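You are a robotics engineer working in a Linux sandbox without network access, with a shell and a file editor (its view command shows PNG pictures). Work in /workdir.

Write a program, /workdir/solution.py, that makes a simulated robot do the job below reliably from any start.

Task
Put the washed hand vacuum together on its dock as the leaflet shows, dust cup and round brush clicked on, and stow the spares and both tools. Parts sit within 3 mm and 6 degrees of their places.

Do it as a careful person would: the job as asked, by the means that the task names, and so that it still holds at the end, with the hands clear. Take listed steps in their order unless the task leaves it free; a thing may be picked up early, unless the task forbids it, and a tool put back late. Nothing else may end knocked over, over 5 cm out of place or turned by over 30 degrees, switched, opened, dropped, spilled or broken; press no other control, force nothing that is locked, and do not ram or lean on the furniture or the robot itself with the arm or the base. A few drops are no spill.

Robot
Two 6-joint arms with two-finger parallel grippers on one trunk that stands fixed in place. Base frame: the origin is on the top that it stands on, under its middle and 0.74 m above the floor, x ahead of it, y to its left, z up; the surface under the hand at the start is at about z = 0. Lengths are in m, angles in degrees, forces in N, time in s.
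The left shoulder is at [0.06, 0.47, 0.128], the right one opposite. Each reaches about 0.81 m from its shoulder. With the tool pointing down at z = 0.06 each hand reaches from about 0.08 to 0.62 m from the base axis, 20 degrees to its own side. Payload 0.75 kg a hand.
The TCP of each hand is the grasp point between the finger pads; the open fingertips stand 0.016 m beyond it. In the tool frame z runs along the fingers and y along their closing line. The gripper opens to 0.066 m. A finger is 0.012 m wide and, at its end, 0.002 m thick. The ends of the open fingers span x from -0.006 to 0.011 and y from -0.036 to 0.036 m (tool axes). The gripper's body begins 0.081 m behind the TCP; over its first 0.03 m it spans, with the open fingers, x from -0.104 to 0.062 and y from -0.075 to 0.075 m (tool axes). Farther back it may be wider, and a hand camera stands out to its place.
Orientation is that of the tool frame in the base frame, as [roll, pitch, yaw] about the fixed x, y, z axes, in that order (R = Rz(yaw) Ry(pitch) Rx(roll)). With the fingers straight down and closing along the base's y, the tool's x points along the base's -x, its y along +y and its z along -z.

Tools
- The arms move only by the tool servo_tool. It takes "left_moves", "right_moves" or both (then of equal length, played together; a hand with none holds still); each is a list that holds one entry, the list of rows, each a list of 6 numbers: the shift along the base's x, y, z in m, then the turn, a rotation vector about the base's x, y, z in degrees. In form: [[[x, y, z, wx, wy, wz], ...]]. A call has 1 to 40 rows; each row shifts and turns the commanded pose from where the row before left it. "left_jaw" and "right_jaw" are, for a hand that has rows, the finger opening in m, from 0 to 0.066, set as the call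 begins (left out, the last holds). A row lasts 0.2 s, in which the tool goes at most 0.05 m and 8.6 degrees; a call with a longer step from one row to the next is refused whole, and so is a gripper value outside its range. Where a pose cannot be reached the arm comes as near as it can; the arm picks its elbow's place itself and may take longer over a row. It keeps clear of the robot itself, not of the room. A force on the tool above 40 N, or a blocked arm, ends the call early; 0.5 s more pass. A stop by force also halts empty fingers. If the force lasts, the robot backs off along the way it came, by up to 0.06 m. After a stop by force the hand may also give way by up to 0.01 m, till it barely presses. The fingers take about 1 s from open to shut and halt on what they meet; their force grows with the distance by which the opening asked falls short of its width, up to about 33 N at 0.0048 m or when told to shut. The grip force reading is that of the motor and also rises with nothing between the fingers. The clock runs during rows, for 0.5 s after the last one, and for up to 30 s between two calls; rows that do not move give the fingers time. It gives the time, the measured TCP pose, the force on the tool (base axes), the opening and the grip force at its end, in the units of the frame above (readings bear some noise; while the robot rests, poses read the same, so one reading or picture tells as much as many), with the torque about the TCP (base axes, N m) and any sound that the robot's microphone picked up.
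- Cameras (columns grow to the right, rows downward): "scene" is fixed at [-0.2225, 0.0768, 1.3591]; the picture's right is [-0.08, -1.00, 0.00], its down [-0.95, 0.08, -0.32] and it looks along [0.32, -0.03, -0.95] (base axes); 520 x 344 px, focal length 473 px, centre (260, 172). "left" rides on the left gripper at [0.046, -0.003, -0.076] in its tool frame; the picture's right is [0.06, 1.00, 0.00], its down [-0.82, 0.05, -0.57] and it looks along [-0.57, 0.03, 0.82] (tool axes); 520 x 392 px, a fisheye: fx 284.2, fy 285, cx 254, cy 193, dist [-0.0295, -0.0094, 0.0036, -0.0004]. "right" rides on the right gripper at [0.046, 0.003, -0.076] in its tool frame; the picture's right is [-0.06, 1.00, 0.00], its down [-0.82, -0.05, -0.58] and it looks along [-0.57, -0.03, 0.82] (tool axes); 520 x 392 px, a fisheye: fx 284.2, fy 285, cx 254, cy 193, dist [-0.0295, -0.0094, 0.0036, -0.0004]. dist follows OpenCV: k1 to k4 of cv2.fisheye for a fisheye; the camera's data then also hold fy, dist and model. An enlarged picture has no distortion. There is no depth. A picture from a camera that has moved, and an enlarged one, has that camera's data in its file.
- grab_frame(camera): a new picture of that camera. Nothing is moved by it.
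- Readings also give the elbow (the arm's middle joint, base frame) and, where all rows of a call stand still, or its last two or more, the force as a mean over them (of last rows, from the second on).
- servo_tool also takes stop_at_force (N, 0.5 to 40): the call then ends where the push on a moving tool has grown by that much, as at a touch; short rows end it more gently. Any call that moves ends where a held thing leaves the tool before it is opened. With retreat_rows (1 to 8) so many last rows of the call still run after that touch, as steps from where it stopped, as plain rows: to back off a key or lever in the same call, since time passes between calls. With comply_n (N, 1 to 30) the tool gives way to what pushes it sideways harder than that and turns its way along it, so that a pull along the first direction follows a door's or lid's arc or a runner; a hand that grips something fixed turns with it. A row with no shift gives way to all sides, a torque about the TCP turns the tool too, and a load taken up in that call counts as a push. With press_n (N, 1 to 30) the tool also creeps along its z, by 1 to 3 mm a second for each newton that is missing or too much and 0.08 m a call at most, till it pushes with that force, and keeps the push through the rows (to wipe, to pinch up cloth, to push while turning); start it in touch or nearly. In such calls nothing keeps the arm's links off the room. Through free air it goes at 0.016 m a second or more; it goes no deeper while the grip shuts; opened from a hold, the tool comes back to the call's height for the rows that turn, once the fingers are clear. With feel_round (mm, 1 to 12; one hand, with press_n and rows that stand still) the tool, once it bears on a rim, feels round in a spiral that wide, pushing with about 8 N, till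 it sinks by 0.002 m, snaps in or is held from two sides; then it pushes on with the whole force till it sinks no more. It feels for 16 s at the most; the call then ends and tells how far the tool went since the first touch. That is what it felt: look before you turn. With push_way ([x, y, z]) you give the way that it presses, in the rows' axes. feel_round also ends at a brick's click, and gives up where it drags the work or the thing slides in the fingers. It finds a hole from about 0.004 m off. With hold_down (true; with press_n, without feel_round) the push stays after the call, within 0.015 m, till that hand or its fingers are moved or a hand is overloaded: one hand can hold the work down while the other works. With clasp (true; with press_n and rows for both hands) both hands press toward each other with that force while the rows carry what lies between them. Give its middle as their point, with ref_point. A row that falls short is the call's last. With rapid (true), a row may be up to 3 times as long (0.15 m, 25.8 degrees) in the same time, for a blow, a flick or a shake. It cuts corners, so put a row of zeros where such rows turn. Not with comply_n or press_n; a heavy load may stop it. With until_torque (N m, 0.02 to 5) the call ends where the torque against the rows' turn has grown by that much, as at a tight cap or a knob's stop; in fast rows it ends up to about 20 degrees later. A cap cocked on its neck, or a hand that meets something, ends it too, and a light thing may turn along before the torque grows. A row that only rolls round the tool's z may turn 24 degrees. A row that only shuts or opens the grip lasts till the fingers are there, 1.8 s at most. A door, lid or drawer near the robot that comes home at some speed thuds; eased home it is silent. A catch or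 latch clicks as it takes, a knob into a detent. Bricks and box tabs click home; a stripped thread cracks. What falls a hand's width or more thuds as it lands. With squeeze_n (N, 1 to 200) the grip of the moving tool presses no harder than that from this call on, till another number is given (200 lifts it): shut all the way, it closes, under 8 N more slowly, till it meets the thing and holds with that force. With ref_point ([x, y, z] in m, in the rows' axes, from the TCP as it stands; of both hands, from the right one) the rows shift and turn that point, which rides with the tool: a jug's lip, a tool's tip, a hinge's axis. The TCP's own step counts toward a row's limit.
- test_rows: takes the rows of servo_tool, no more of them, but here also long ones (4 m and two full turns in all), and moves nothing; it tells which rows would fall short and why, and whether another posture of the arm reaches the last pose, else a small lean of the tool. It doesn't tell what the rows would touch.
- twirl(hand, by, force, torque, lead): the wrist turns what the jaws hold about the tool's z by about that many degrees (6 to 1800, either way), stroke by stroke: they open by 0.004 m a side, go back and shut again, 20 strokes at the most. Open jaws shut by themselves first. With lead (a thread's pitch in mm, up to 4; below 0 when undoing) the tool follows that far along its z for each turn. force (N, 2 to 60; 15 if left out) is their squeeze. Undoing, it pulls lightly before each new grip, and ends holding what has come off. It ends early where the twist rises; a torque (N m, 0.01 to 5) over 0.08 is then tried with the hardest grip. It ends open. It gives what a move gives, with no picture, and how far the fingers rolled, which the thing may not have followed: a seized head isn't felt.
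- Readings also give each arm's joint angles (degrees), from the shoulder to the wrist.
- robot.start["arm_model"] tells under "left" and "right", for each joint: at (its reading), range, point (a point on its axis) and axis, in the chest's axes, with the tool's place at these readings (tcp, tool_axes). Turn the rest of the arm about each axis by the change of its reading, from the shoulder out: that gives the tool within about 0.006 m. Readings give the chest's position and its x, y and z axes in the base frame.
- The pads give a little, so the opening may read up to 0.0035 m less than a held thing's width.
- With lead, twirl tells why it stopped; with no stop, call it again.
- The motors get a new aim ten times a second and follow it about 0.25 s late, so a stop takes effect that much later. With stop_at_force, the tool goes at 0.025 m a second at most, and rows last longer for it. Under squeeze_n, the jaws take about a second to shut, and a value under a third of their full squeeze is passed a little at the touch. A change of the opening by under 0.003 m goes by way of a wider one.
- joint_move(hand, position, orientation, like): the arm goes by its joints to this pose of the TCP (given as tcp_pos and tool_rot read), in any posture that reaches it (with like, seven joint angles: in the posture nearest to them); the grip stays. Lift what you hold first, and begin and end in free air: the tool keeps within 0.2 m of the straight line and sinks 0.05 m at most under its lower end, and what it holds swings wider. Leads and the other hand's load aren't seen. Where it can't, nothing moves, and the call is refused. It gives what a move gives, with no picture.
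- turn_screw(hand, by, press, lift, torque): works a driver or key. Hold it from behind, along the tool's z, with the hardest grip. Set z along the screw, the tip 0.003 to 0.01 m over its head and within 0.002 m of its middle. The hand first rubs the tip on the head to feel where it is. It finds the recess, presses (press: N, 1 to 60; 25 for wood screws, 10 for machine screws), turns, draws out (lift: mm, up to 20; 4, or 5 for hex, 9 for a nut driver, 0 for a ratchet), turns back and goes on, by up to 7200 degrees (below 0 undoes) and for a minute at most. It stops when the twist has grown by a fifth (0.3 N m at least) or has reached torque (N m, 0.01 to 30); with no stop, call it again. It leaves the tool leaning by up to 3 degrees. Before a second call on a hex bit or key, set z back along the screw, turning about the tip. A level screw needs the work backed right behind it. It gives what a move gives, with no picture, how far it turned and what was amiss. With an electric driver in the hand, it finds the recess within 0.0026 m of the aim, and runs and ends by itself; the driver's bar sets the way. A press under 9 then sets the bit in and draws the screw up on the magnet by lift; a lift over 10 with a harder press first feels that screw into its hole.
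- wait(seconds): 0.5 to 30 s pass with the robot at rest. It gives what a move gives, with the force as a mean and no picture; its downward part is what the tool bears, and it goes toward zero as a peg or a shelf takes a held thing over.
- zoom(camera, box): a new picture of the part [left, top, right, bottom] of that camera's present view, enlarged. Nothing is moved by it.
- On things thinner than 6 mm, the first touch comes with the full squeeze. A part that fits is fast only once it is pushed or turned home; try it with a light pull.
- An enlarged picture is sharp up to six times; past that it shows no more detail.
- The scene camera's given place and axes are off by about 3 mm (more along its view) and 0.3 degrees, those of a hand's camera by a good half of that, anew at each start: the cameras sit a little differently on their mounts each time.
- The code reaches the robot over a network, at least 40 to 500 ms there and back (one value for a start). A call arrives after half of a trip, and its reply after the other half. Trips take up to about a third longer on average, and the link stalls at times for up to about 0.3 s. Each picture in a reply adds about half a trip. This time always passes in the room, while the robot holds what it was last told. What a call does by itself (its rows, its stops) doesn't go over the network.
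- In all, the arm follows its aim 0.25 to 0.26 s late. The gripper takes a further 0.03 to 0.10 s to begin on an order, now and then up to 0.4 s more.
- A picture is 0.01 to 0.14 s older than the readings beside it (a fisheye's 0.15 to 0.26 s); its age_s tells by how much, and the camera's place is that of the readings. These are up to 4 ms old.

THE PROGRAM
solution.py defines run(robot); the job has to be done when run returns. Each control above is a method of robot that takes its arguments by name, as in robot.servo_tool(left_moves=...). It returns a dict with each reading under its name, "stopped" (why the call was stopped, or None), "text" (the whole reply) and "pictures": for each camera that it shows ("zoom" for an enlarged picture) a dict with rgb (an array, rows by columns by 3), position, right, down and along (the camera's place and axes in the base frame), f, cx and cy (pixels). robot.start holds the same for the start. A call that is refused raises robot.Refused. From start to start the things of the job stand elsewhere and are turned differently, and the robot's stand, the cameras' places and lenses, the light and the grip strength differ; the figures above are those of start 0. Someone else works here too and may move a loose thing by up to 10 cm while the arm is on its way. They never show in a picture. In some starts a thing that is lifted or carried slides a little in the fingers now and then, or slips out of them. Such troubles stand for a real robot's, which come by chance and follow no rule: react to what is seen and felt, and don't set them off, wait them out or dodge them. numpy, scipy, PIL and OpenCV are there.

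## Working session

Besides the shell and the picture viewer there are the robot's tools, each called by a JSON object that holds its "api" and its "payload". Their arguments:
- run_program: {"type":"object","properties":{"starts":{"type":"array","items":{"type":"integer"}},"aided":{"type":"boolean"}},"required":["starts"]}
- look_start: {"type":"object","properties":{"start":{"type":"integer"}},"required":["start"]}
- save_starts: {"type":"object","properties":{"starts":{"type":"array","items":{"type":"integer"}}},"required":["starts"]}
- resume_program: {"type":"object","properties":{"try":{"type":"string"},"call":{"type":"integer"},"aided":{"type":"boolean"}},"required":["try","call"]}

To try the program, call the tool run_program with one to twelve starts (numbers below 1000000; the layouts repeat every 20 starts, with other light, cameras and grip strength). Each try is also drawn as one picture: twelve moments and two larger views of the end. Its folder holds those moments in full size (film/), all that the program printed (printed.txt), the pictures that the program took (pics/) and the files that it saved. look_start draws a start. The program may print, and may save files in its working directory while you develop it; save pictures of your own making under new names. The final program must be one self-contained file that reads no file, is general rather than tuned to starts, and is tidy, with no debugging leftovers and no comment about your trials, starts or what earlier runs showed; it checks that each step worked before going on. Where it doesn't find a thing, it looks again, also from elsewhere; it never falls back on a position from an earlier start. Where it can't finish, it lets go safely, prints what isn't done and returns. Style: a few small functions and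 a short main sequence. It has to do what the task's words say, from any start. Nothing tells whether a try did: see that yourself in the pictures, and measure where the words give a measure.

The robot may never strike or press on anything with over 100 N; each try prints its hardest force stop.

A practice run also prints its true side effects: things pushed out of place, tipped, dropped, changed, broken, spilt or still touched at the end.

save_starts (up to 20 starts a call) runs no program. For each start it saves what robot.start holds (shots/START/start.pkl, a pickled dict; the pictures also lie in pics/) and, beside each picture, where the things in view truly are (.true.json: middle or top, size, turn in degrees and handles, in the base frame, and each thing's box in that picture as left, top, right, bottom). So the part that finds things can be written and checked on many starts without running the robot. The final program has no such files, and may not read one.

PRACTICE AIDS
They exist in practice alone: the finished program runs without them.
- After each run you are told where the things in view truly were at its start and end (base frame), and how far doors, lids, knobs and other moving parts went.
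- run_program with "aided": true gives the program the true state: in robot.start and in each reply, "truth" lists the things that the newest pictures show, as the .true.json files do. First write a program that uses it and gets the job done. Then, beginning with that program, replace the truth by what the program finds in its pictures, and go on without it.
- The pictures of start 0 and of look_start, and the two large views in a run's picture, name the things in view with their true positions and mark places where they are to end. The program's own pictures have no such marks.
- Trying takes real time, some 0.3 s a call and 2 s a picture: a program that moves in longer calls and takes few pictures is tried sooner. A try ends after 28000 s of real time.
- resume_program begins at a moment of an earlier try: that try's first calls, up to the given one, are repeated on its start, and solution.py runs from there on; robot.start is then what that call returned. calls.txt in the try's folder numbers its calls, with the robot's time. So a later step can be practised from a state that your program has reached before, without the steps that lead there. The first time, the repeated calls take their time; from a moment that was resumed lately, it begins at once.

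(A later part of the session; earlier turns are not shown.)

```bash
cd /workdir/dev; ls; wc -l src/*.py; cat src/h_main.py
```

```text
_q.py
an_cmd.py
an_err.py
an_err2.py
an_err3.py
an_model.py
build.py
calib.py
crop.py
dbg_find.py
drops.py
ed.py
kin0.py
knocks.py
lg
lib.py
mont.py
mos.py
show.py
showbest.py
smoke.py
src
stats.py
t_find.py
t_grip.py
t_plan.py
t_press.py
t_watch.py
t_wide.py
tests
util.py
verify.py
z_dev.py
   66 src/a_geom.py
  178 src/b_shapes.py
  186 src/c_view.py
  312 src/d_arm.py
  388 src/e_plan.py
  319 src/f_survey.py
  310 src/g_skill.py
  135 src/h_main.py
 1894 total


# ---------------------------------------------------------------- the job

# The leaflet's steps. Lengths are in mm in the dock's frame: x along the dock, the height of the
# part's foot when home, the heights at which it meets a rim, and how far it is left to slide by itself.
Step = namedtuple('Step', 'name kind guides x home rims clicks drop', defaults=(False, 0))
STEPS = [
    Step('motor unit', 'motor', ['dock'], 0, 8, [32]),
    Step('scent disc', 'disc', ['motor'], 0, 117, [141], drop=19.5),
    Step('filter', 'filter', ['motor'], 0, 129, [141]),
    Step('mesh guard', 'guard', ['motor'], 0, 141, [184]),
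    Step('dust cup', 'cup', ['motor'], 0, 133, [193, 141], clicks=True),
    Step('round brush', 'brush', ['cup', 'motor'], 0, 218, [238], clicks=True),
    Step('spare battery', 'battery', ['dock'], -66, 8, [32]),
    Step('spare filter', 'filter', ['dock'], -122, 8, [32, 20]),
    Step('crevice tool', 'crevice', ['dock'], 64, 32, [52]),
    Step('upholstery tool', 'upholstery', ['dock'], 116, 32, [52]),
]
ROUNDS = 14


def plan_move(world, parts, step):
    """The easiest part to use, where to bring it next (its seat, or a better spot on the table),
    and the holds at both ends."""
    goal = world.goal(step)
    puts = holds(world, parts[0], goal, (step.rims[0] - step.home + 30) * MM)
    takes, part = min(((holds(world, part, part.T), part) for part in parts), key=lambda t: best_pair(t[0], puts)[0])
    (cost, first, last), stop = best_pair(takes, puts), None
    log('=====', step.kind, cost, first.arm.name, first.width, 180 - lean_of(first.pose) / DEG)  #D
    if cost > 5 and min(hold.cost for hold in takes) < cost - 2:
        for point, yaw in product(free_spots(world, part, part.shape.radius), [0] if part.shape.round else range(0, 180, 45)):
            there = holds(world, part, pose(point) @ turned(yaw))
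            leg = best_pair(takes, there)
            total = leg[0] + best_pair(there, puts)[0] + 2
            if total < cost:
                cost, stop, (_, first, last) = total, pose(point) @ turned(yaw), leg
        log('staged', cost, first.arm.name, first.width, 180 - lean_of(first.pose) / DEG, None if stop is None else stop[:3, 3])  #D
    return part, stop, first if cost < np.inf else None, last


def fetch(world, part):
    """Pick up a part that has fallen or stands awkwardly, and put it down in the open."""
    best = (np.inf, None)
    for hold in odd_holds(world, part):
        if hold.cost < best[0] - 3:
            cost = hold.cost + places_aside(world, hold.arm, part, inv(hold.pose), hold.width)[0][0]
            best = min(best, (cost, hold), key=lambda option: option[0])
    if best[1] is None:
        raise Trouble(f'the {part.kind} is out of reach')
    log('fetch', part.kind, best[0], best[1].cost, best[1].arm.name, best[1].width, best[1].opening, 180 - lean_of(best[1].pose) / DEG, 180 - lean_of(part.T @ best[1].pose) / DEG)  #D
    take(world, part, best[1])
    put_aside(world, best[1].arm)


def sort_out(world, part, step):
    """Look at a part that may rest in any way. Accept it if it is home or stands, else stand it up."""
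    at_seat = norm((part.T - world.goal(step))[:3, 3]) < 20 * MM
    if at_seat and seems_home(world, look_closer(world, part.bounds(-5 * MM), 0.2)[0], part, step):
        if step.clicks:
            press_home(world, part)
        world.accept(part, step)
        return
    inspect(world, part)
    if lean_of(part.T) < 6 * DEG and abs(part.T[2, 3]) < 4 * MM:
        part.T, part.doubtful = pose(part.T[:3, 3] * [1, 1, 0], UP * yaw_of(part.T)), False
    elif step.drop and norm(part.middle - world.goal(step)[:3, 3]) < 20 * MM:
        flatten(world, part, step)
    else:
        fetch(world, part)


def refasten(world):
    """A joint was heard to pop: press the parts that click, from the bottom up, till one of them does."""
    parts = [part for part in world.seated() if part.step.clicks]
    part = next((part for part in parts * 2 if press_home(world, part)), None)
    print('A joint popped;', f'the {part.step.name} has clicked on again.' if part else 'nothing clicked when pressed.')
    world.mended += 1


def advance(world):
    """Do the next thing that the first open step needs."""
    step = world.next_step()
    parts = [thing for thing in world.things if thing.kind == step.kind and not thing.step]
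    if not parts or not world.one('dock'):
        raise Trouble(f'the {"dock" if parts else step.name} is not to be seen')
    for part in parts:
        if part.doubtful:
            sort_out(world, part, step)
        if part.doubtful or part.step:
            return
    part, stop, first, last = plan_move(world, parts, step)
    if first is None:
        fetch(world, part)
        return
    take(world, part, first)
    if stop is None:
        seat(world, first.arm, step, world.goal(step) @ last.pose @ inv(first.pose))
    else:
        set_down(world, first.arm, stop @ last.pose @ inv(first.pose))


def clear_hands(world):
    """Put down whatever is still held, and take the hands away."""
    for arm in world.arms:
        if arm.load:
            put_aside(world, arm)
        park(world, arm)


def attempt(world, action):
    """Do something, and tell whether it worked."""
    try:
        action(world)
    except (Trouble, world.robot.Refused) as trouble:
        print(f'Setback: {trouble}.')
        log('TROUBLE', trouble)  #D
        world.lose(getattr(trouble, 'lost', None))
        world.tried += [arm.tool for arm in world.arms]
        return False
    return True


def run(robot):
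    world, rounds = World(robot), []
    while rounds.count(world.next_step()) < ROUNDS:
        rounds.append(world.next_step())
        if attempt(world, survey) and attempt(world, clear_hands):
            if not (world.open_steps() or world.joint_loose()):
                print('The hand vacuum is together on its dock, and the spares and tools are stowed.')
                return
            attempt(world, refasten if world.joint_loose() else advance)
    attempt(world, clear_hands)
    undone = [step.name for step in world.open_steps()] + ['a joint that popped'] * world.joint_loose()
    print('Not done:', ', '.join(undone) or 'the last check')
```

```bash
cd /workdir/dev; cat src/g_skill.py
```

```text
# ---------------------------------------------------------------- seeing from the hands

SEEN, WELL_SEEN = 0.29, 0.35
SLACK, FIRST_SLACK, WIDE_SLACK = doubt_of(0.7, 0.7, 0.25, 0.25), doubt_of(4, 2, 0.5, 2), doubt_of(10, 10, 6, 3)
SLIP_DOUBT = np.diag(np.array([3 * MM, 0.8 * MM, 3 * MM, 2 * DEG, 5 * DEG, 2 * DEG]) ** 2)


def locate_things(world, view, things, doubt, guess=None):
    """Fit things as one body; the fit gives the pose of the first."""
    anchor = things[0].T
    return locate(view, [(thing.shape, inv(anchor) @ thing.T) for thing in things],
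                  anchor if guess is None else guess, doubt, world.placed(things))


def sight(world, arm, view, things, slack=SLACK):
    """Set an arm's error right by things in its view. Tells whether they were seen."""
    known = things[0].T
    arm.loosen(known, slack)
    fit = locate_things(world, view, things, arm.doubt_at(known))
    log(' sight', arm.name, things[0].kind, fit.score, fit.count, dd(known, fit.T), sd(fit.spread))  #D
    if fit.score > SEEN:
        arm.correct(fit.T, known, fit.spread)
        view.frame = known @ inv(fit.T) @ view.frame
    return fit.score > SEEN


def must_sight(world, arm, view, things, slack=SLACK):
    if not sight(world, arm, view, things, slack):
        raise Trouble(f'the {things[0].kind} is not where it was', world.one('dock') if things[0].step else things[0])


def blur(view, T, across, along):
    """The doubt that stays in any fit: so many mm across the line of sight and along it."""
    ray = np.r_[unit(T[:3, 3] - view.frame[:3, 3]), 0, 0, 0]
    return doubt_of(across, across, 0.5, 0.5) + np.outer(ray, ray) * (along * MM) ** 2


def check_grip(world, arm, view):
    """Find how the part lies in the fingers, where it may have slid or swung. Gives the doubt about that."""
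    def merit(fit, swing):
        change = step_between(part.T, fit.T)
        return fit.score - 3 * norm(change[:3]) - (norm(change[3:]) / swing) ** 2

    part, pad, axes = arm.load, arm.tool @ pose(PAD), np.kron(np.eye(2), arm.tool[:3, :3])
    doubt = doubt_moved(axes @ SLIP_DOUBT @ axes.T, (part.T - pad)[:3, 3])
    slid = [moved(arm.tool @ arm.first_grip, -UP * slide) for slide in (0, 0.01, 0.02)]
    fits = [locate_things(world, view, [part], doubt / 9)]
    fits += [locate_things(world, view, [part], doubt, T) for T in [part.T, *slid]]
    fit = max(fits, key=lambda fit: merit(fit, 11 * DEG))
    if fit.score < WELL_SEEN:
        swung = [pad @ pose(turn=[0, swing * DEG, 0]) @ inv(pad) @ part.T for swing in (-30, -15, 15, 30)]
        fits += [locate_things(world, view, [part], doubt, T) for T in swung]
        fit = max(fits, key=lambda fit: merit(fit, 120 * DEG))
    log(' grip', fit.score, fit.count, dd(part.T, fit.T), sd(fit.spread))  #D
    if fit.score < SEEN:
        return doubt
    part.T, arm.grip = fit.T, inv(arm.tool) @ fit.T
    return fit.spread + blur(view, part.T, 0.4, 1.5)


def side_view(world, arm, part, step):
    """An enlarged picture that shows a part and the things it is to sit on."""
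    guides = world.guides(step)
    top = guides[0].T[2, 3] + guides[0].shape.height - part.T[2, 3]
    view = arm.look(around(part.T, 0.04, top - 0.05, max(top + 0.03, min(part.shape.height, 0.065))))
    must_sight(world, arm, view, guides)
    return view


def watch(world, arm, view, part, doubt):
    """Fit a part in an arm's view. The fit's spread takes in the doubt about that arm."""
    fit = locate_things(world, view, [part], doubt)
    log(' watch', fit.score, fit.count, dd(part.T, fit.T), sd(fit.spread), 'ray', unit(part.T[:3, 3] - view.frame[:3, 3]))  #D
    fit.spread = fit.spread + arm.doubt_at(part.T) + blur(view, part.T, 0.15, 2)
    return fit


def measure(world, arm, step):
    """Find the held part's pose over its seat with the cameras of both hands.
    Where the two plainly disagree, the one that looks on from the side is believed."""
    part, view = arm.load, arm.look()
    in_hand = check_grip(world, arm, view)
    sight(world, arm, view, world.guides(step))
    arm.loosen(part.T, in_hand)
    view = side_view(world, arm.other, part, step)
    fit, wide = (watch(world, arm.other, view, part, arm.doubt_at(part.T) + slack)
                 for slack in (doubt_of(2, 2, 1.5, 1.5), WIDE_SLACK))
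    if fit.score < max(SEEN, 0.7 * wide.score):
        fit = wide
        arm.loosen(part.T, WIDE_SLACK)
        log('WIDE')  #D
    if fit.score < SEEN:
        raise Trouble(f'the {part.kind} is not seen at its seat')
    doubt = arm.doubt_at(part.T)
    gain = doubt @ inv(doubt + fit.spread)
    arm.correct(part.T, moved(part.T, gain @ step_between(part.T, fit.T)), doubt - gain @ doubt)


def seems_home(world, arm, part, step):
    """Whether an arm's camera shows that a part is in its place."""
    goal, fit = world.goal(step), watch(world, arm, side_view(world, arm, part, step), part, doubt_of(2, 2, 2, 3))
    miss = (fit.T - goal)[:3, 3]
    twist = 0 if part.shape.round else np.arcsin(abs(np.sin(yaw_of(fit.T) - yaw_of(goal))))
    near = miss @ np.linalg.solve(fit.spread[:3, :3] + np.eye(3) * (2.5 * MM) ** 2, miss) < 1
    log('END', dd(goal, fit.T), near, tru(part.kind))  #D
    return fit.score > WELL_SEEN and near and max(lean_of(fit.T), twist) < 4.5 * DEG


# ---------------------------------------------------------------- handling

def approach(world, arm, T, opening, part):
    """Bring the tool to a pose at a part, by the sight of that part."""
    park(world, arm.other)
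    arm.set_jaw(opening)
    travel(world, arm, backed_off(T))
    for back, slack in ((35 * MM, FIRST_SLACK), (12 * MM, 4 * SLACK), (0, SLACK), (0, SLACK)):
        view = arm.look(None if back else around(part.T, part.shape.radius + 6 * MM, 0, part.shape.height))
        must_sight(world, arm, view, [part], slack)
        arm.settle(backed_off(T, back), (2.5 * MM, 3 * MM) if back else (1.2 * MM, MM))
        log('at', dd(T, arm.tool), tru(part.kind))  #D
        if norm((backed_off(T, back) - arm.tool)[:3, 3]) > 8 * MM:
            raise Trouble(f'the hand does not get to the {part.kind}')


def grasp(world, part, hold):
    arm, T = hold.arm, part.T @ hold.pose
    approach(world, arm, T, hold.opening, part)
    arm.set_jaw(0)
    log('closed', arm.opening / MM, dd(T, arm.tool), arm.force)  #D
    if abs(arm.opening - hold.width + MM) > 5 * MM:
        arm.set_jaw(hold.opening)
        raise Trouble(f'the fingers missed the {part.kind}', part)
    arm.load_with(part)


def take(world, part, hold):
    """Pick a part up, clear of what it sits in."""
    arm = hold.arm
    rise = max([25 * MM] + [(below.T - part.T)[2, 3] + below.shape.height for below in world.under(part.T)])
    grasp(world, part, hold)
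    arm.go(moved(arm.tool, UP * (rise + 15 * MM)), 8 * MM)
    check_grip(world, arm, arm.look())
    log('lifted', arm.opening / MM, dd(inv(hold.pose), arm.grip), tru(part.kind))  #D


def holding_at(arm, goal, height):
    """The tool's pose that puts the held part so high over a goal."""
    return moved(goal, UP * height) @ inv(arm.grip)


def height_over(part, goal):
    return part.T[2, 3] - goal[2, 3]


def lower(arm, goal, end, lag=4.5 * MM):
    """Let the held part down to a height over the goal. Gives False where it meets something first."""
    asked = got = height_over(arm.load, goal)
    while asked > end:
        asked = max(end, min(asked - MM, got - lag - 0.5 * MM), asked - 4 * MM)
        stopped = arm.go(holding_at(arm, goal, asked), 2.5 * MM, free=False)['short']
        before, got = got, height_over(arm.load, goal)
        log('  down', asked / MM, dd(goal, arm.load.T), arm.force)  #D
        if stopped or arm.clicked or got - asked > lag and before - got < 0.7 * MM:
            return False
    return True


def press(arm, goal):
    if not arm.clicked:
        lower(arm, goal, -20 * MM, 12 * MM)


def line_up(world, arm, step, goal, rim):
    """Bring the held part's foot to the middle of its seat, just over the rim."""
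    for height in (9, 7, 6):
        arm.settle(holding_at(arm, goal, rim + height * MM), (1.2 * MM, 2 * MM), 2, arm.grip[:3, 3])
        measure(world, arm, step)
        miss = step_between(goal, arm.load.T)
        log('over', dd(goal, arm.load.T), tru(arm.load.kind))  #D
        if norm(miss[:2]) < 2 * MM and norm(miss[3:]) < 1.5 * DEG:
            break
    for height in (5, 2.5):
        arm.settle(holding_at(arm, goal, rim + height * MM), (height * 0.2 * MM, 1.5 * MM), 4, arm.grip[:3, 3])
    log('lined', dd(goal, arm.load.T))  #D


def let_go(arm):
    """Ease the push, open the fingers and back off. After a click they open at once, lest they lever the joint."""
    T, opening = arm.tool, arm.opening + 14 * MM
    arm.unload()
    arm.go(T, free=False, **(arm.jaw(opening) if arm.clicked else {}))
    arm.set_jaw(opening)
    log('opened', dd(T, arm.tool))  #D
    arm.go(backed_off(T, 12 * MM), 5 * MM)
    arm.go(backed_off(T), 10 * MM)


def set_down(world, arm, spot):
    """Put the held part on the table."""
    travel(world, arm, holding_at(arm, spot, 35 * MM))
    view = arm.look()
    check_grip(world, arm, view)
    take_bearings(world, arm, view)
    arm.settle(holding_at(arm, spot, 18 * MM), (2 * MM, 1.5 * MM))
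    if lower(arm, spot, -25 * MM):
        raise Trouble('the table was not felt')
    arm.load.T, arm.load.doubtful = spot, arm.load.doubtful or lean_of(spot) > 10 * DEG
    let_go(arm)


def put_aside(world, arm):
    """Stand the held part in the open, or else lay it down so that it can be stood up next."""
    costs, spots = places_aside(world, arm, arm.load, arm.grip, arm.held_width)
    if not len(spots):
        raise Trouble(f'there is no room for the {arm.load.kind}')
    if lean_of(spots[0]) > 10 * DEG:
        costs += righting_costs(world, arm.load, spots).clip(None, 30)
    set_down(world, arm, spots[costs.argmin()])


def bring_over(world, arm, step, goal, rims):
    """Carry the held part to its seat, and have the other hand look on from the side."""
    part, watcher = arm.load, arm.other
    travel(world, arm, holding_at(arm, goal, rims[0] + 30 * MM))
    sight(world, arm, arm.look(), world.on_dock(), FIRST_SLACK)
    gap = around(goal, part.shape.radius, rims[-1] + MM, rims[0] + 20 * MM)
    watcher.set_jaw(OPEN)
    travel(world, watcher, viewpoint(world, watcher, gap, [part, world.one('dock'), *world.under(goal)]))
    must_sight(world, watcher, watcher.look(), world.on_dock(), FIRST_SLACK)
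    measure(world, arm, step)
    arm.settle(holding_at(arm, goal, rims[0] + 16 * MM), (3 * MM, 3 * MM), 2, arm.grip[:3, 3])


def insert(world, arm, step, goal, rims):
    """Lower the held part into its seat, lifting it and aiming anew whenever it lands on a rim."""
    part, rim = arm.load, rims[0]
    for _ in range(8):
        line_up(world, arm, step, goal, rim)
        if rim > rims[-1] and lower(arm, goal, rims[-1] + 8 * MM):
            rim = rims[-1]
            continue
        lower(arm, goal, (step.drop or -8) * MM)
        if step.clicks and height_over(part, goal) < 5 * MM:
            press(arm, goal)
        if arm.clicked:
            return
        measure(world, arm, step)
        log('in?', dd(goal, part.T), arm.force, tru(part.kind))  #D
        if height_over(part, goal) < (step.drop + 2.5) * MM:
            if step.clicks:
                press(arm, goal)
            return
        if height_over(part, goal) > rim + 5 * MM:
            rim = rims[0]
    loose = next((below for below in world.under(goal)[-1:] if below.step.drop), None)
    raise Trouble(f'the {part.kind} does not go in', loose)


def seat(world, arm, step, goal):
    """Put the held part into its place, let go, and see that it stays there."""
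    part, rims = arm.load, [(rim - step.home) * MM for rim in step.rims]
    bring_over(world, arm, step, goal, rims)
    with suppress(Slip):
        insert(world, arm, step, goal, rims)
    part.T, part.doubtful = goal, True
    let_go(arm)
    if not (arm.clicked if step.clicks else any(seems_home(world, eye, part, step) for eye in (arm.other, arm))):
        raise Trouble(f'the {part.kind} is not home yet')
    world.accept(part, step)


def press_home(world, part):
    """Take hold of a part that sits in its place, and press it down. Tells whether it clicked."""
    hold = min(holds(world, part, part.T, grips=PRESSING_GRIPS), key=lambda hold: hold.cost)
    if hold.cost == np.inf:
        raise Trouble(f'the {part.kind} is out of reach')
    log('press_home', part.kind, hold.cost, hold.arm.name, 180 - lean_of(hold.pose) / DEG)  #D
    goal = part.T
    grasp(world, part, hold)
    with suppress(Slip):
        press(hold.arm, goal)
    part.T = goal
    let_go(hold.arm)
    return hold.arm.clicked


def flatten(world, part, step):
    """Sweep the shut fingertips over a disc that has tipped in its well, so that it lies flat."""
    goal, low_side = world.goal(step), unit(part.T[:3, 2] * np.sign(part.T[2, 2]) * [1, 1, 0])
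    top = (carry(part.T, part.shape.edges[:, :3])[:, 2].max() - goal[2, 3]) / MM
    start = pose(goal[:3, 3] + 7 * MM * low_side, UP * np.arctan2(low_side[1], low_side[0]))
    poses = [start @ grip_pose(max(top, 20) + 1, heading, tilt) for heading in (90, 270) for tilt in (-15, 0, 15)]
    costs = {arm: pose_costs(world, arm, poses, 0, 30 * MM, [part, *world.under(goal)]) for arm in world.arms}
    arm = min(costs, key=lambda arm: costs[arm].min())
    if np.isinf(costs[arm]).all():
        raise Trouble(f'the {part.kind} is out of reach')
    T = poses[costs[arm].argmin()]
    log('flatten', arm.name, costs[arm], top, low_side)  #D
    approach(world, arm, T, MM, world.guides(step)[0])
    for along, up in ((14, 0), (7, 15)):
        arm.go(moved(T, (up * UP - along * low_side) * MM), 3 * MM, free=False)
        log(' swept', dd(T, arm.tool), arm.force, arm.look() and tru(part.kind))  #D
    arm.go(backed_off(arm.tool, 50 * MM))
    arm.set_jaw(OPEN)
    part.T = goal
    if not seems_home(world, arm, part, step):
        raise Trouble(f'the {part.kind} does not lie flat yet')
    world.accept(part, step)
```

```bash
cd /workdir/dev; cat src/a_geom.py src/b_shapes.py src/c_view.py
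```

```text
from collections import namedtuple
from contextlib import suppress
from itertools import chain, product

import cv2
import numpy as np
from scipy.spatial.distance import cdist
from scipy.spatial.transform import Rotation

MM = 0.001
DEG = np.pi / 180
UP = np.array([0.0, 0.0, 1.0])


# ---------------------------------------------------------------- poses

def pose(shift=(0, 0, 0), turn=(0, 0, 0)):
    """A 4x4 pose from a position and a rotation vector."""
    T = np.eye(4)
    T[:3, :3] = cv2.Rodrigues(np.asarray(turn, float))[0]
    T[:3, 3] = shift
    return T


def turned(degrees):
    return pose(turn=UP * degrees * DEG)


def inv(T):
    return np.linalg.inv(T)


def carry(T, points):
    return points @ T[:3, :3].T + T[:3, 3]


def turn_of(T):
    return Rotation.from_matrix(T[:3, :3]).as_rotvec()


def moved(T, step):
    """T shifted by step[:3] and turned about its own origin by step[3:], in base axes."""
    out = pose(turn=step[3:]) @ T if len(step) > 3 else T.copy()
    out[:3, 3] = T[:3, 3] + step[:3]
    return out


def step_between(A, B):
    return np.r_[B[:3, 3] - A[:3, 3], turn_of(B @ inv(A))]


def norm(v):
    return np.sqrt(np.einsum('...i,...i', v, v))


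def unit(v):
    return v / (norm(v)[..., None] + 1e-12)


def yaw_of(T):
    return np.arctan2(T[1, 0], T[0, 0])


def lean_of(T):
    return np.arccos(np.clip(T[2, 2], -1, 1))


# ---------------------------------------------------------------- shapes

# Log brightness, warmth and greenness of each surface, and how much they vary. The clear dust cup
# looks like smoke in front of the table and like haze in front of something white.
COLOURS = {
    'wood': [(0.03, 0.5, 0.02), (0.28, 0.085, 0.04)],
    'white': [(0.5, 0.17, 0.01), (0.35, 0.1, 0.04)],
    'grey': [(-0.05, 0.13, 0), (0.3, 0.08, 0.04)],
    'black': [(-0.85, 0.17, 0), (0.28, 0.17, 0.05)],
    'steel': [(0.2, 0.22, 0.01), (0.45, 0.13, 0.04)],
    'smoke': [(-0.16, 0.23, 0.02), (0.2, 0.09, 0.04)],
    'haze': [(0.22, 0.04, 0.025), (0.2, 0.06, 0.03)],
    'copper': [(-0.2, 0.7, -0.02), (0.35, 0.22, 0.05)],
    'orange': [(0, 1.25, 0.03), (0.3, 0.2, 0.06)],
    'red': [(-0.1, 1, -0.36), (0.3, 0.2, 0.09)],
    'blue': [(-0.25, -0.43, -0.07), (0.35, 0.15, 0.05)],
    'green': [(-0.25, -0.03, 0.5), (0.35, 0.15, 0.1)],
    'felt': [(-0.3, 0, 0.21), (0.25, 0.12, 0.055)],
    'print': [(0.35, 0.14, 0.01), (0.6, 0.1, 0.04)],
    'drab': [(-0.3, 0.1, 0), (1.2, 0.25, 0.06)],
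}
COLOUR_NUMBER = {name: number for number, name in enumerate(COLOURS)}


def outline(z, half_x, half_y, corner):
    """48 points round a rounded rectangle; a circle if all three sizes are equal."""
    angle = (np.arange(48) + 0.5) * np.pi / 24
    way = np.c_[np.cos(angle), np.sin(angle)]
    return np.c_[np.sign(way) * [half_x - corner, half_y - corner] + corner * way, np.full(48, z)]


def section(row):
    """(z, radius) or (z, half x, half y, corner radius) in mm, as four numbers in m."""
    sizes = [v for v in row if not isinstance(v, str)]
    return np.array(sizes if len(sizes) == 4 else sizes + sizes[1:] * 2, float) * MM


def edge_samples(start, end, side_a, side_b, sharp, spacing):
    """Rows of (point, direction, the normals to both sides, sharpness) along line pieces."""
    run = np.r_[0, np.cumsum(norm(end - start))]
    spots = np.interp(np.arange(spacing / 2, run[-1] - 1e-9, spacing), run, np.arange(len(run)))
    piece, along = spots.astype(int), (end - start)[spots.astype(int)]
    return np.c_[start[piece] + (spots - piece)[:, None] * along, unit(along), side_a[piece], side_b[piece],
                 np.full(len(piece), sharp)]


def side_gap(x, y, half_x, half_y, corner):
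    dx, dy = abs(x) - half_x + corner, abs(y) - half_y + corner
    return np.hypot(dx.clip(0), dy.clip(0)) + np.maximum(dx, dy).clip(None, 0) - corner


class Solid:
    """A stack of sections. A section that names a colour shows as an edge, with that colour
    above it. Marks are patches on the two end faces; a bore runs from its section to the top."""

    def __init__(self, rows, marks=(), bore=None, spacing=2.03):
        self.rows = np.array([section(row) for row in rows])
        self.inward, self.bore = None, bore and section(bore)
        self.edges = self.find_edges(rows, marks, spacing * MM)
        self.skin = self.find_skin(rows, marks, 1.3 * spacing * MM)

    def at(self, shift, turn=(0, 0, 0)):
        """Shift and turn the solid within its shape, in mm and degrees."""
        T = pose(np.array(shift) * MM, np.array(turn) * DEG)
        self.inward, turning = inv(T), T[:3, :3].T
        self.edges[:, :3], self.skin[:, :3] = carry(T, self.edges[:, :3]), carry(T, self.skin[:, :3])
        self.edges[:, 3:12] = self.edges[:, 3:12] @ np.kron(np.eye(3), turning)
        self.skin[:, 5:] = self.skin[:, 5:] @ turning
        return self

    def find_edges(self, rows, marks, spacing):
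        rings = np.array([outline(*row) for row in self.rows])
        after = np.roll(rings, -1, axis=1)
        top = np.tile(UP, (48, 1))
        walls = unit(np.cross(after[:-1] - rings[1:], after[1:] - rings[:-1]))
        faces = [-top, *walls, top]
        edges = [edge_samples(rings[i], after[i], faces[i], faces[i + 1], isinstance(row[-1], str), spacing)
                 for i, row in enumerate(rows)]
        edges += [edge_samples(rings[i], rings[i + 1], wall, np.roll(wall, 1, axis=0), 0, spacing)
                  for i, wall in enumerate(walls)]
        for x, row in marks:
            ring, face = outline(*section(row)) + [x * MM, 0, 0], top if row[0] else faces[0]
            edges.append(edge_samples(ring, np.roll(ring, -1, axis=0), face, face, 1, spacing))
        return np.vstack(edges)

    def find_skin(self, rows, marks, spacing):
        """Rows of (point, radius, colour number, normal) of spots that cover the surface."""
        half = np.array([*self.rows[:, 1:3].max(axis=0), self.rows[-1, 0] / 2])
        grid = np.stack(np.meshgrid(*[-np.arange(-h, h + spacing, spacing) for h in half]), axis=-1).reshape(-1, 3)
        grid += UP * half
        near = grid[abs(self.gap(grid)) < spacing / 2]
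        normals = unit(np.array([self.gap(near + d) - self.gap(near - d) for d in np.eye(3) * spacing / 2]).T)
        points = near - normals * self.gap(near)[:, None]
        colour = np.zeros(len(points))
        for row in rows:
            if row[-1] in COLOURS:
                colour[points[:, 2] > (row[0] - 0.1) * MM] = COLOUR_NUMBER[row[-1]]
        for x, row in marks:
            inside = side_gap(points[:, 0] - x * MM, points[:, 1], *section(row)[1:]) < 0
            colour[inside & (abs(points[:, 2] - row[0] * MM) < MM)] = COLOUR_NUMBER[row[-1]]
        return np.c_[points, np.full(len(points), spacing), colour, normals]

    def gap(self, points):
        """About how far points lie outside the solid (below 0: inside)."""
        x, y, z = np.moveaxis(points if self.inward is None else carry(self.inward, points), -1, 0)
        side = side_gap(x, y, *(np.interp(z, self.rows[:, 0], self.rows[:, i]) for i in (1, 2, 3)))
        above = np.maximum(z - self.rows[-1, 0], self.rows[0, 0] - z)
        gap = np.hypot(side.clip(0), above.clip(0)) + np.maximum(side, above).clip(None, 0)
        if self.bore is None:
            return gap
        return np.maximum(gap, np.minimum(z - self.bore[0], -side_gap(x, y, *self.bore[1:])))


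class Shape:
    def __init__(self, *solids, clear=False):
        self.solids, self.clear = solids, clear
        self.edges = np.vstack([solid.edges for solid in solids])
        self.skin = np.random.default_rng(0).permutation(np.vstack([solid.skin for solid in solids]))
        self.height = self.edges[:, 2].max()
        self.middle = UP * self.height / 2
        self.radius = norm(self.edges[:, :2]).max()
        self.reach = np.hypot(self.radius, self.height / 2)
        self.round = bool(np.all(solids[0].rows[:, 1] == solids[0].rows[:, 2]))

    def gap(self, points):
        return np.min([solid.gap(points) for solid in self.solids], axis=0)

    def hides(self, points, eye, margin):
        """Which points the shape hides from an eye (all in its own frame)."""
        ray = unit(eye - points)
        to_middle = self.middle - points
        nearest = np.sum(to_middle * ray, axis=1)
        ball = self.reach + abs(margin)
        half = np.sqrt((ball ** 2 - norm(to_middle) ** 2 + nearest ** 2).clip(0))
        first, last = (nearest - half).clip(MM), np.minimum(nearest + half, norm(eye - points))
        hidden = last > first
        if hidden.any():
            depth = np.linspace(first[hidden], last[hidden], 32)[..., None]
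            hidden[hidden] = self.gap(points[hidden] + depth * ray[hidden]).min(axis=0) < margin
        return hidden

    def seen_edges(self, eye):
        """Points and directions of the lines that the shape shows to an eye in its own frame."""
        E = self.edges
        ray = eye - E[:, :3]
        front_a, front_b = np.sum(ray * E[:, 6:9], axis=1) > 0, np.sum(ray * E[:, 9:12], axis=1) > 0
        E = E[(front_a != front_b) | (E[:, 12] > 0) & (front_a | self.clear)]
        if not self.clear:
            E = E[~self.hides(E[:, :3], eye, -0.15 * MM)]
        return E[:, :3], E[:, 3:6]


PEG = [(32, 11, 'grey'), (50, 11), (52, 10, 'grey')]
SHAPES = {
    'dock': Shape(Solid([(0, 147.5, 52.5, 10.5, 'black'), (8.5, 147.5, 52.5, 10.5),
                         (8.51, 150, 55, 12.3, 'white'), (32, 150, 55, 12.3, 'white')],
                        [(-122, (32, 15.8, 'black')), (-66, (32, 20.8, 15.8, 0.1, 'black')),
                         (0, (32, 23.3, 'black'))], spacing=4),
                  Solid(PEG).at([64, 0, 0]), Solid(PEG).at([116, 0, 0])),
    'motor': Shape(Solid([(0, 19.7, 'white'), (4, 22.5), (66, 22.5), (88.5, 27), (114, 27, 'copper'),
                          (121, 27, 'white'), (125, 27), (125.01, 22.5), (131, 22.5), (133, 21.1)],
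                         [(0, (133, 14.1, 'white'))], bore=(109, 13.5))),
    'disc': Shape(Solid([(0, 11, 'green'), (1.2, 12.4), (10.9, 12.4), (12.1, 11.2)], [(0, (12.3, 10.15, 'felt'))])),
    'filter': Shape(Solid([(0, 11.2, 'orange'), (2, 12.7), (12, 12.7), (12.01, 14.9), (16, 14.9, 'white'),
                           (50, 14.9, 'orange'), (53, 14.9), (55, 13)])),
    'guard': Shape(Solid([(0, 19.6, 'steel'), (48.8, 19.6), (52, 17, 'steel')], [(0, (0, 16.6, 'steel'))])),
    'cup': Shape(Solid([(0, 27.6, 'smoke'), (6.2, 27.6, 'smoke'), (6.21, 27), (68, 27), (77, 23.5), (85, 11.2),
                        (103, 11.2), (105, 10)]), clear=True),
    'brush': Shape(Solid([(0, 15.5, 'black'), (22.2, 15.5, 'copper'), (26.4, 15.5, 'black'), (34, 20.5),
                          (41.5, 20.3), (56, 22)])),
    'battery': Shape(Solid([(0, 18.4, 13.4, 0.5, 'black'), (1.5, 20, 15, 2), (52, 20, 15, 2, 'red'),
                            (60.5, 20, 15, 2.5), (62, 18.5, 13.5, 1)])),
    'crevice': Shape(Solid([(0, 15.4, 'grey'), (26, 15.4), (46, 13.6, 7, 4.5), (115, 12, 5, 3, 'grey')],
                           [(0, (0, 12, 'grey')), (0, (115.1, 10, 3, 0.1, 'black'))])),
    'upholstery': Shape(Solid([(0, 15.4, 'blue'), (26, 15.4), (50, 10, 28, 6.5), (60, 8, 28, 1.5, 'blue')],
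                              [(0, (0, 12, 'blue')), (0, (60.1, 7.9, 26, 0.1, 'black'))])),
}

# ---------------------------------------------------------------- pictures

class View:
    """A picture with its camera; frame is the camera's pose (x right, y down, z ahead)."""

    def __init__(self, picture):
        self.rgb = picture['rgb'].astype(np.float32)
        self.frame = np.eye(4)
        self.frame[:3, :3] = Rotation.from_matrix(
            np.array([picture[axis] for axis in ('right', 'down', 'along')]).T).as_matrix()
        self.frame[:3, 3] = picture['position']
        self.focal = np.array([picture['f'], picture.get('fy', picture['f'])])
        self.centre = np.array([picture['cx'], picture['cy']]) - 0.5
        self.fisheye = picture['dist'] if picture.get('model') == 'fisheye' else None
        self.free = np.zeros(self.rgb.shape[:2], np.float32)
        self.free[3:-3, 3:-3] = 1
        if self.fisheye is not None:
            rows, columns = np.indices(self.free.shape)
            self.free *= np.hypot(columns - self.centre[0], rows - self.centre[1]) < 0.96 * self.focal[0]
        self.blockers, self.balls = [], np.zeros((0, 4))
        self.tone = cv2.GaussianBlur(self.rgb + 25, (0, 0), 0.8)

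    def project(self, points):
        x, y, z = np.moveaxis(carry(inv(self.frame), points), -1, 0)
        if self.fisheye is None:
            scale = 1 / z.clip(1e-3)
        else:
            off = np.hypot(x, y) + 1e-9
            angle = np.arctan2(off, z)
            scale = angle * np.polyval([*self.fisheye[::-1], 1], angle.clip(0, 1.6) ** 2) / off
        return np.stack([x * scale, y * scale], axis=-1) * self.focal + self.centre

    def lines(self, points, directions):
        """Pixels of edge points, and the way across the edge at each."""
        pixels = self.project(points)
        along = unit(self.project(points + 1e-4 * directions) - pixels)
        return pixels, along[..., ::-1] * [1, -1]

    def box(self, points):
        """The part of the picture to enlarge so that it shows the points."""
        pixels, size = self.project(points), np.array(self.free.shape[::-1])
        form = size if self.fisheye is None else size[[1, 1]]
        half = form * np.clip((np.ptp(pixels, axis=0) / form).max(), 1 / 6, 1) / 2
        middle = np.clip((pixels.min(axis=0) + pixels.max(axis=0)) / 2, half, size - half)
        return np.round(np.r_[middle - half, middle + half]).astype(int).tolist()


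def snap(robot, camera, box=None):
    if box is None:
        return View(robot.grab_frame(camera=camera)['pictures'][camera])
    return View(robot.zoom(camera=camera, box=box)['pictures']['zoom'])


def around(T, radius, low, high):
    """Points on two rings about a pose's z axis."""
    return carry(T, np.vstack([outline(z, radius, radius, radius)[::4] for z in (low, high)]))


def sample(image, pixels):
    flat = pixels.reshape(-1, 2).astype(np.float32)
    grid = np.resize(flat, (len(flat) // 1000 + 1, 1000, 2))
    values = cv2.remap(image, grid, None, cv2.INTER_LINEAR, borderMode=cv2.BORDER_REPLICATE)
    return values.reshape(-1, *image.shape[2:])[:len(flat)].reshape(pixels.shape[:-1] + image.shape[2:])


def in_sight(eye, points, solids, balls):
    """Which points are hidden neither by solids (shape, pose) nor by balls."""
    ray, to_ball = points - eye, balls[:, :3] - eye
    along = np.clip(unit(ray) @ to_ball.T, 0, norm(ray)[:, None])
    seen = np.all(norm(to_ball - along[..., None] * unit(ray)[:, None]) > balls[:, 3], axis=1)
    for shape, T in solids:
        if not shape.clear:
            seen[seen] = ~shape.hides(carry(inv(T), points[seen]), carry(inv(T), eye), 0.8 * MM)
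    return seen


def edges_in_view(view, things, T, others=()):
    """The visible edge points and directions of things (shape, pose) that ride on pose T."""
    eye = view.frame[:3, 3]
    placed = [(shape, T @ place) for shape, place in things]
    others = [*others, *[(shape, view.frame @ place) for shape, place in view.blockers]]
    found = []
    for i, (shape, place) in enumerate(placed):
        points, directions = shape.seen_edges(carry(inv(place), eye))
        points, directions = carry(place, points), directions @ place[:3, :3].T
        found.append(np.c_[points, directions][in_sight(eye, points, placed[:i] + placed[i + 1:] + others, view.balls)])
    found = np.vstack(found)
    return found[:, :3], found[:, 3:]


def edge_peaks(view, pixels, across, reach):
    """For each edge point, how clear an edge lies at each half pixel across it, and just where."""
    steps = np.arange(-reach - 1.5, reach + 1.75, 0.5)
    spots = pixels[:, None] + steps[:, None] * across[:, None]
    along = (across[:, ::-1] * [1, -1])[:, None]
    tone = sum(sample(view.tone, spots + k * along) for k in (-1.5, 0, 1.5)) / 3
    change = tone[:, 4:] - tone[:, :-4]
    grey = change.mean(axis=-1)
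    slope = np.hypot(grey, 2 * norm(change - grey[..., None]))
    before, here, after = slope[:, :-2], slope[:, 1:-1], slope[:, 2:]
    peak = (here > before) & (here >= after) & (sample(view.free, spots[:, 3:-3]) > 0.99)
    offsets = steps[3:-3] + 0.25 * peak * (after - before) / (2 * here - before - after + 1e-9)
    contrast = here / tone[:, 3:-3].mean(axis=-1)
    return peak * contrast ** 2 / (contrast ** 2 + 0.06 ** 2) * (1 + contrast.clip(0, 0.5)) / 1.5, offsets


def pixel_rates(view, points, across, origin):
    """How far edge points go across themselves for each of the six small motions of their body."""
    base = view.project(points)
    slope = np.stack([np.sum((view.project(points + 1e-5 * axis) - base) * across, axis=1) / 1e-5
                      for axis in np.eye(3)], axis=1)
    return np.c_[slope, np.cross(points - origin, slope)]


class Fit:
    def __init__(self, T, score, spread, count):
        self.T, self.score, self.spread, self.count = T, score, spread, count


def fit_edges(view, things, T, guess, doubt, others, widths):
    """Draw pose T onto the picture's edges. doubt is the covariance of the guess."""
    stiffness = np.linalg.inv(doubt)
    for width in widths:
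        points, directions = edges_in_view(view, things, T, others)
        pixels, across = view.lines(points, directions)
        inside = sample(view.free, pixels) > 0.99
        if inside.sum() < 15:
            return Fit(guess, 0, doubt, 0)
        points, pixels, across = points[inside], pixels[inside], across[inside]
        clear, offsets = edge_peaks(view, pixels, across, np.ceil(2.5 * width + 1))
        rates = pixel_rates(view, points, across, T[:3, 3])
        to_guess, step, each = step_between(T, guess), np.zeros(6), np.arange(len(points))
        for _ in range(5):
            pull = clear * np.exp(-0.5 * ((offsets - (rates @ step)[:, None]) / width) ** 2)
            best = pull.argmax(axis=1)
            weighted = rates.T * pull[each, best] / (1.5 * width) ** 2
            spread = np.linalg.inv(weighted @ rates + stiffness)
            step = spread @ (weighted @ offsets[each, best] + stiffness @ to_guess)
        T = moved(T, step)
    return Fit(T, pull[each, best].mean(), spread, len(points))


def likely_starts(view, things, guess, doubt, others, count):
    """Poses near the guess at which the outline lies on edges, by shifting it over the picture."""
    points, directions = edges_in_view(view, things, guess, others)
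    pixels, across = view.lines(points, directions)
    inside = np.flatnonzero(sample(view.free, pixels) > 0.99)
    if len(inside) < 15:
        return [guess]
    inside = inside[::len(inside) // 150 + 1]
    points, pixels, across = points[inside], pixels[inside], across[inside]
    flow = np.array([pixel_rates(view, points, axis, guess[:3, 3]).mean(axis=0) for axis in np.eye(2)])
    scatter = flow @ doubt @ flow.T
    to_step = doubt @ flow.T @ np.linalg.inv(scatter)
    reach = int(np.clip(3 * np.sqrt(scatter.diagonal().max()), 4, 70))
    side = np.arange(-reach, reach + 1, 2)
    shifts = np.stack(np.meshgrid(side, side), axis=-1)
    clear, _ = edge_peaks(view, pixels, across, 2 * reach)
    clear = cv2.GaussianBlur(cv2.dilate(clear, np.ones((1, 7))), (9, 1), 2)
    rates = pixel_rates(view, points, across, guess[:3, 3]) @ to_step
    column = np.round(2 * shifts @ rates.T).astype(int) + clear.shape[1] // 2
    score = clear[np.arange(len(points)), column.clip(0, clear.shape[1] - 1)].mean(axis=-1)
    score -= 0.005 * np.sum(shifts @ np.linalg.inv(scatter) * shifts, axis=-1)
    peaks = score == cv2.dilate(score, np.ones((3, 3)))
    order = np.argsort(-score[peaks])[:count]
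    return [moved(guess, to_step @ shift) for shift in shifts[peaks][order]]


def locate(view, things, guess, doubt, others=(), tries=(4, 2), widths=(4, 2, 1.2, 0.8)):
    """The best fit of things near a guess. Each round of tries sets out from the best pose so far."""
    def merit(fit):
        off = step_between(guess, fit.T)
        return fit.score - 0.004 * off @ np.linalg.solve(doubt, off)

    best = Fit(guess, -1, doubt, 0)
    for count in tries:
        starts = likely_starts(view, things, best.T, doubt, others, count)
        best = max(best, *(fit_edges(view, things, T, guess, doubt, others, widths) for T in starts), key=merit)
    return best


def doubt_of(side, height, lean, yaw):
    """A covariance from standard deviations in mm and degrees."""
    return np.diag(np.array([side * MM, side * MM, height * MM, lean * DEG, lean * DEG, yaw * DEG]) ** 2)
```

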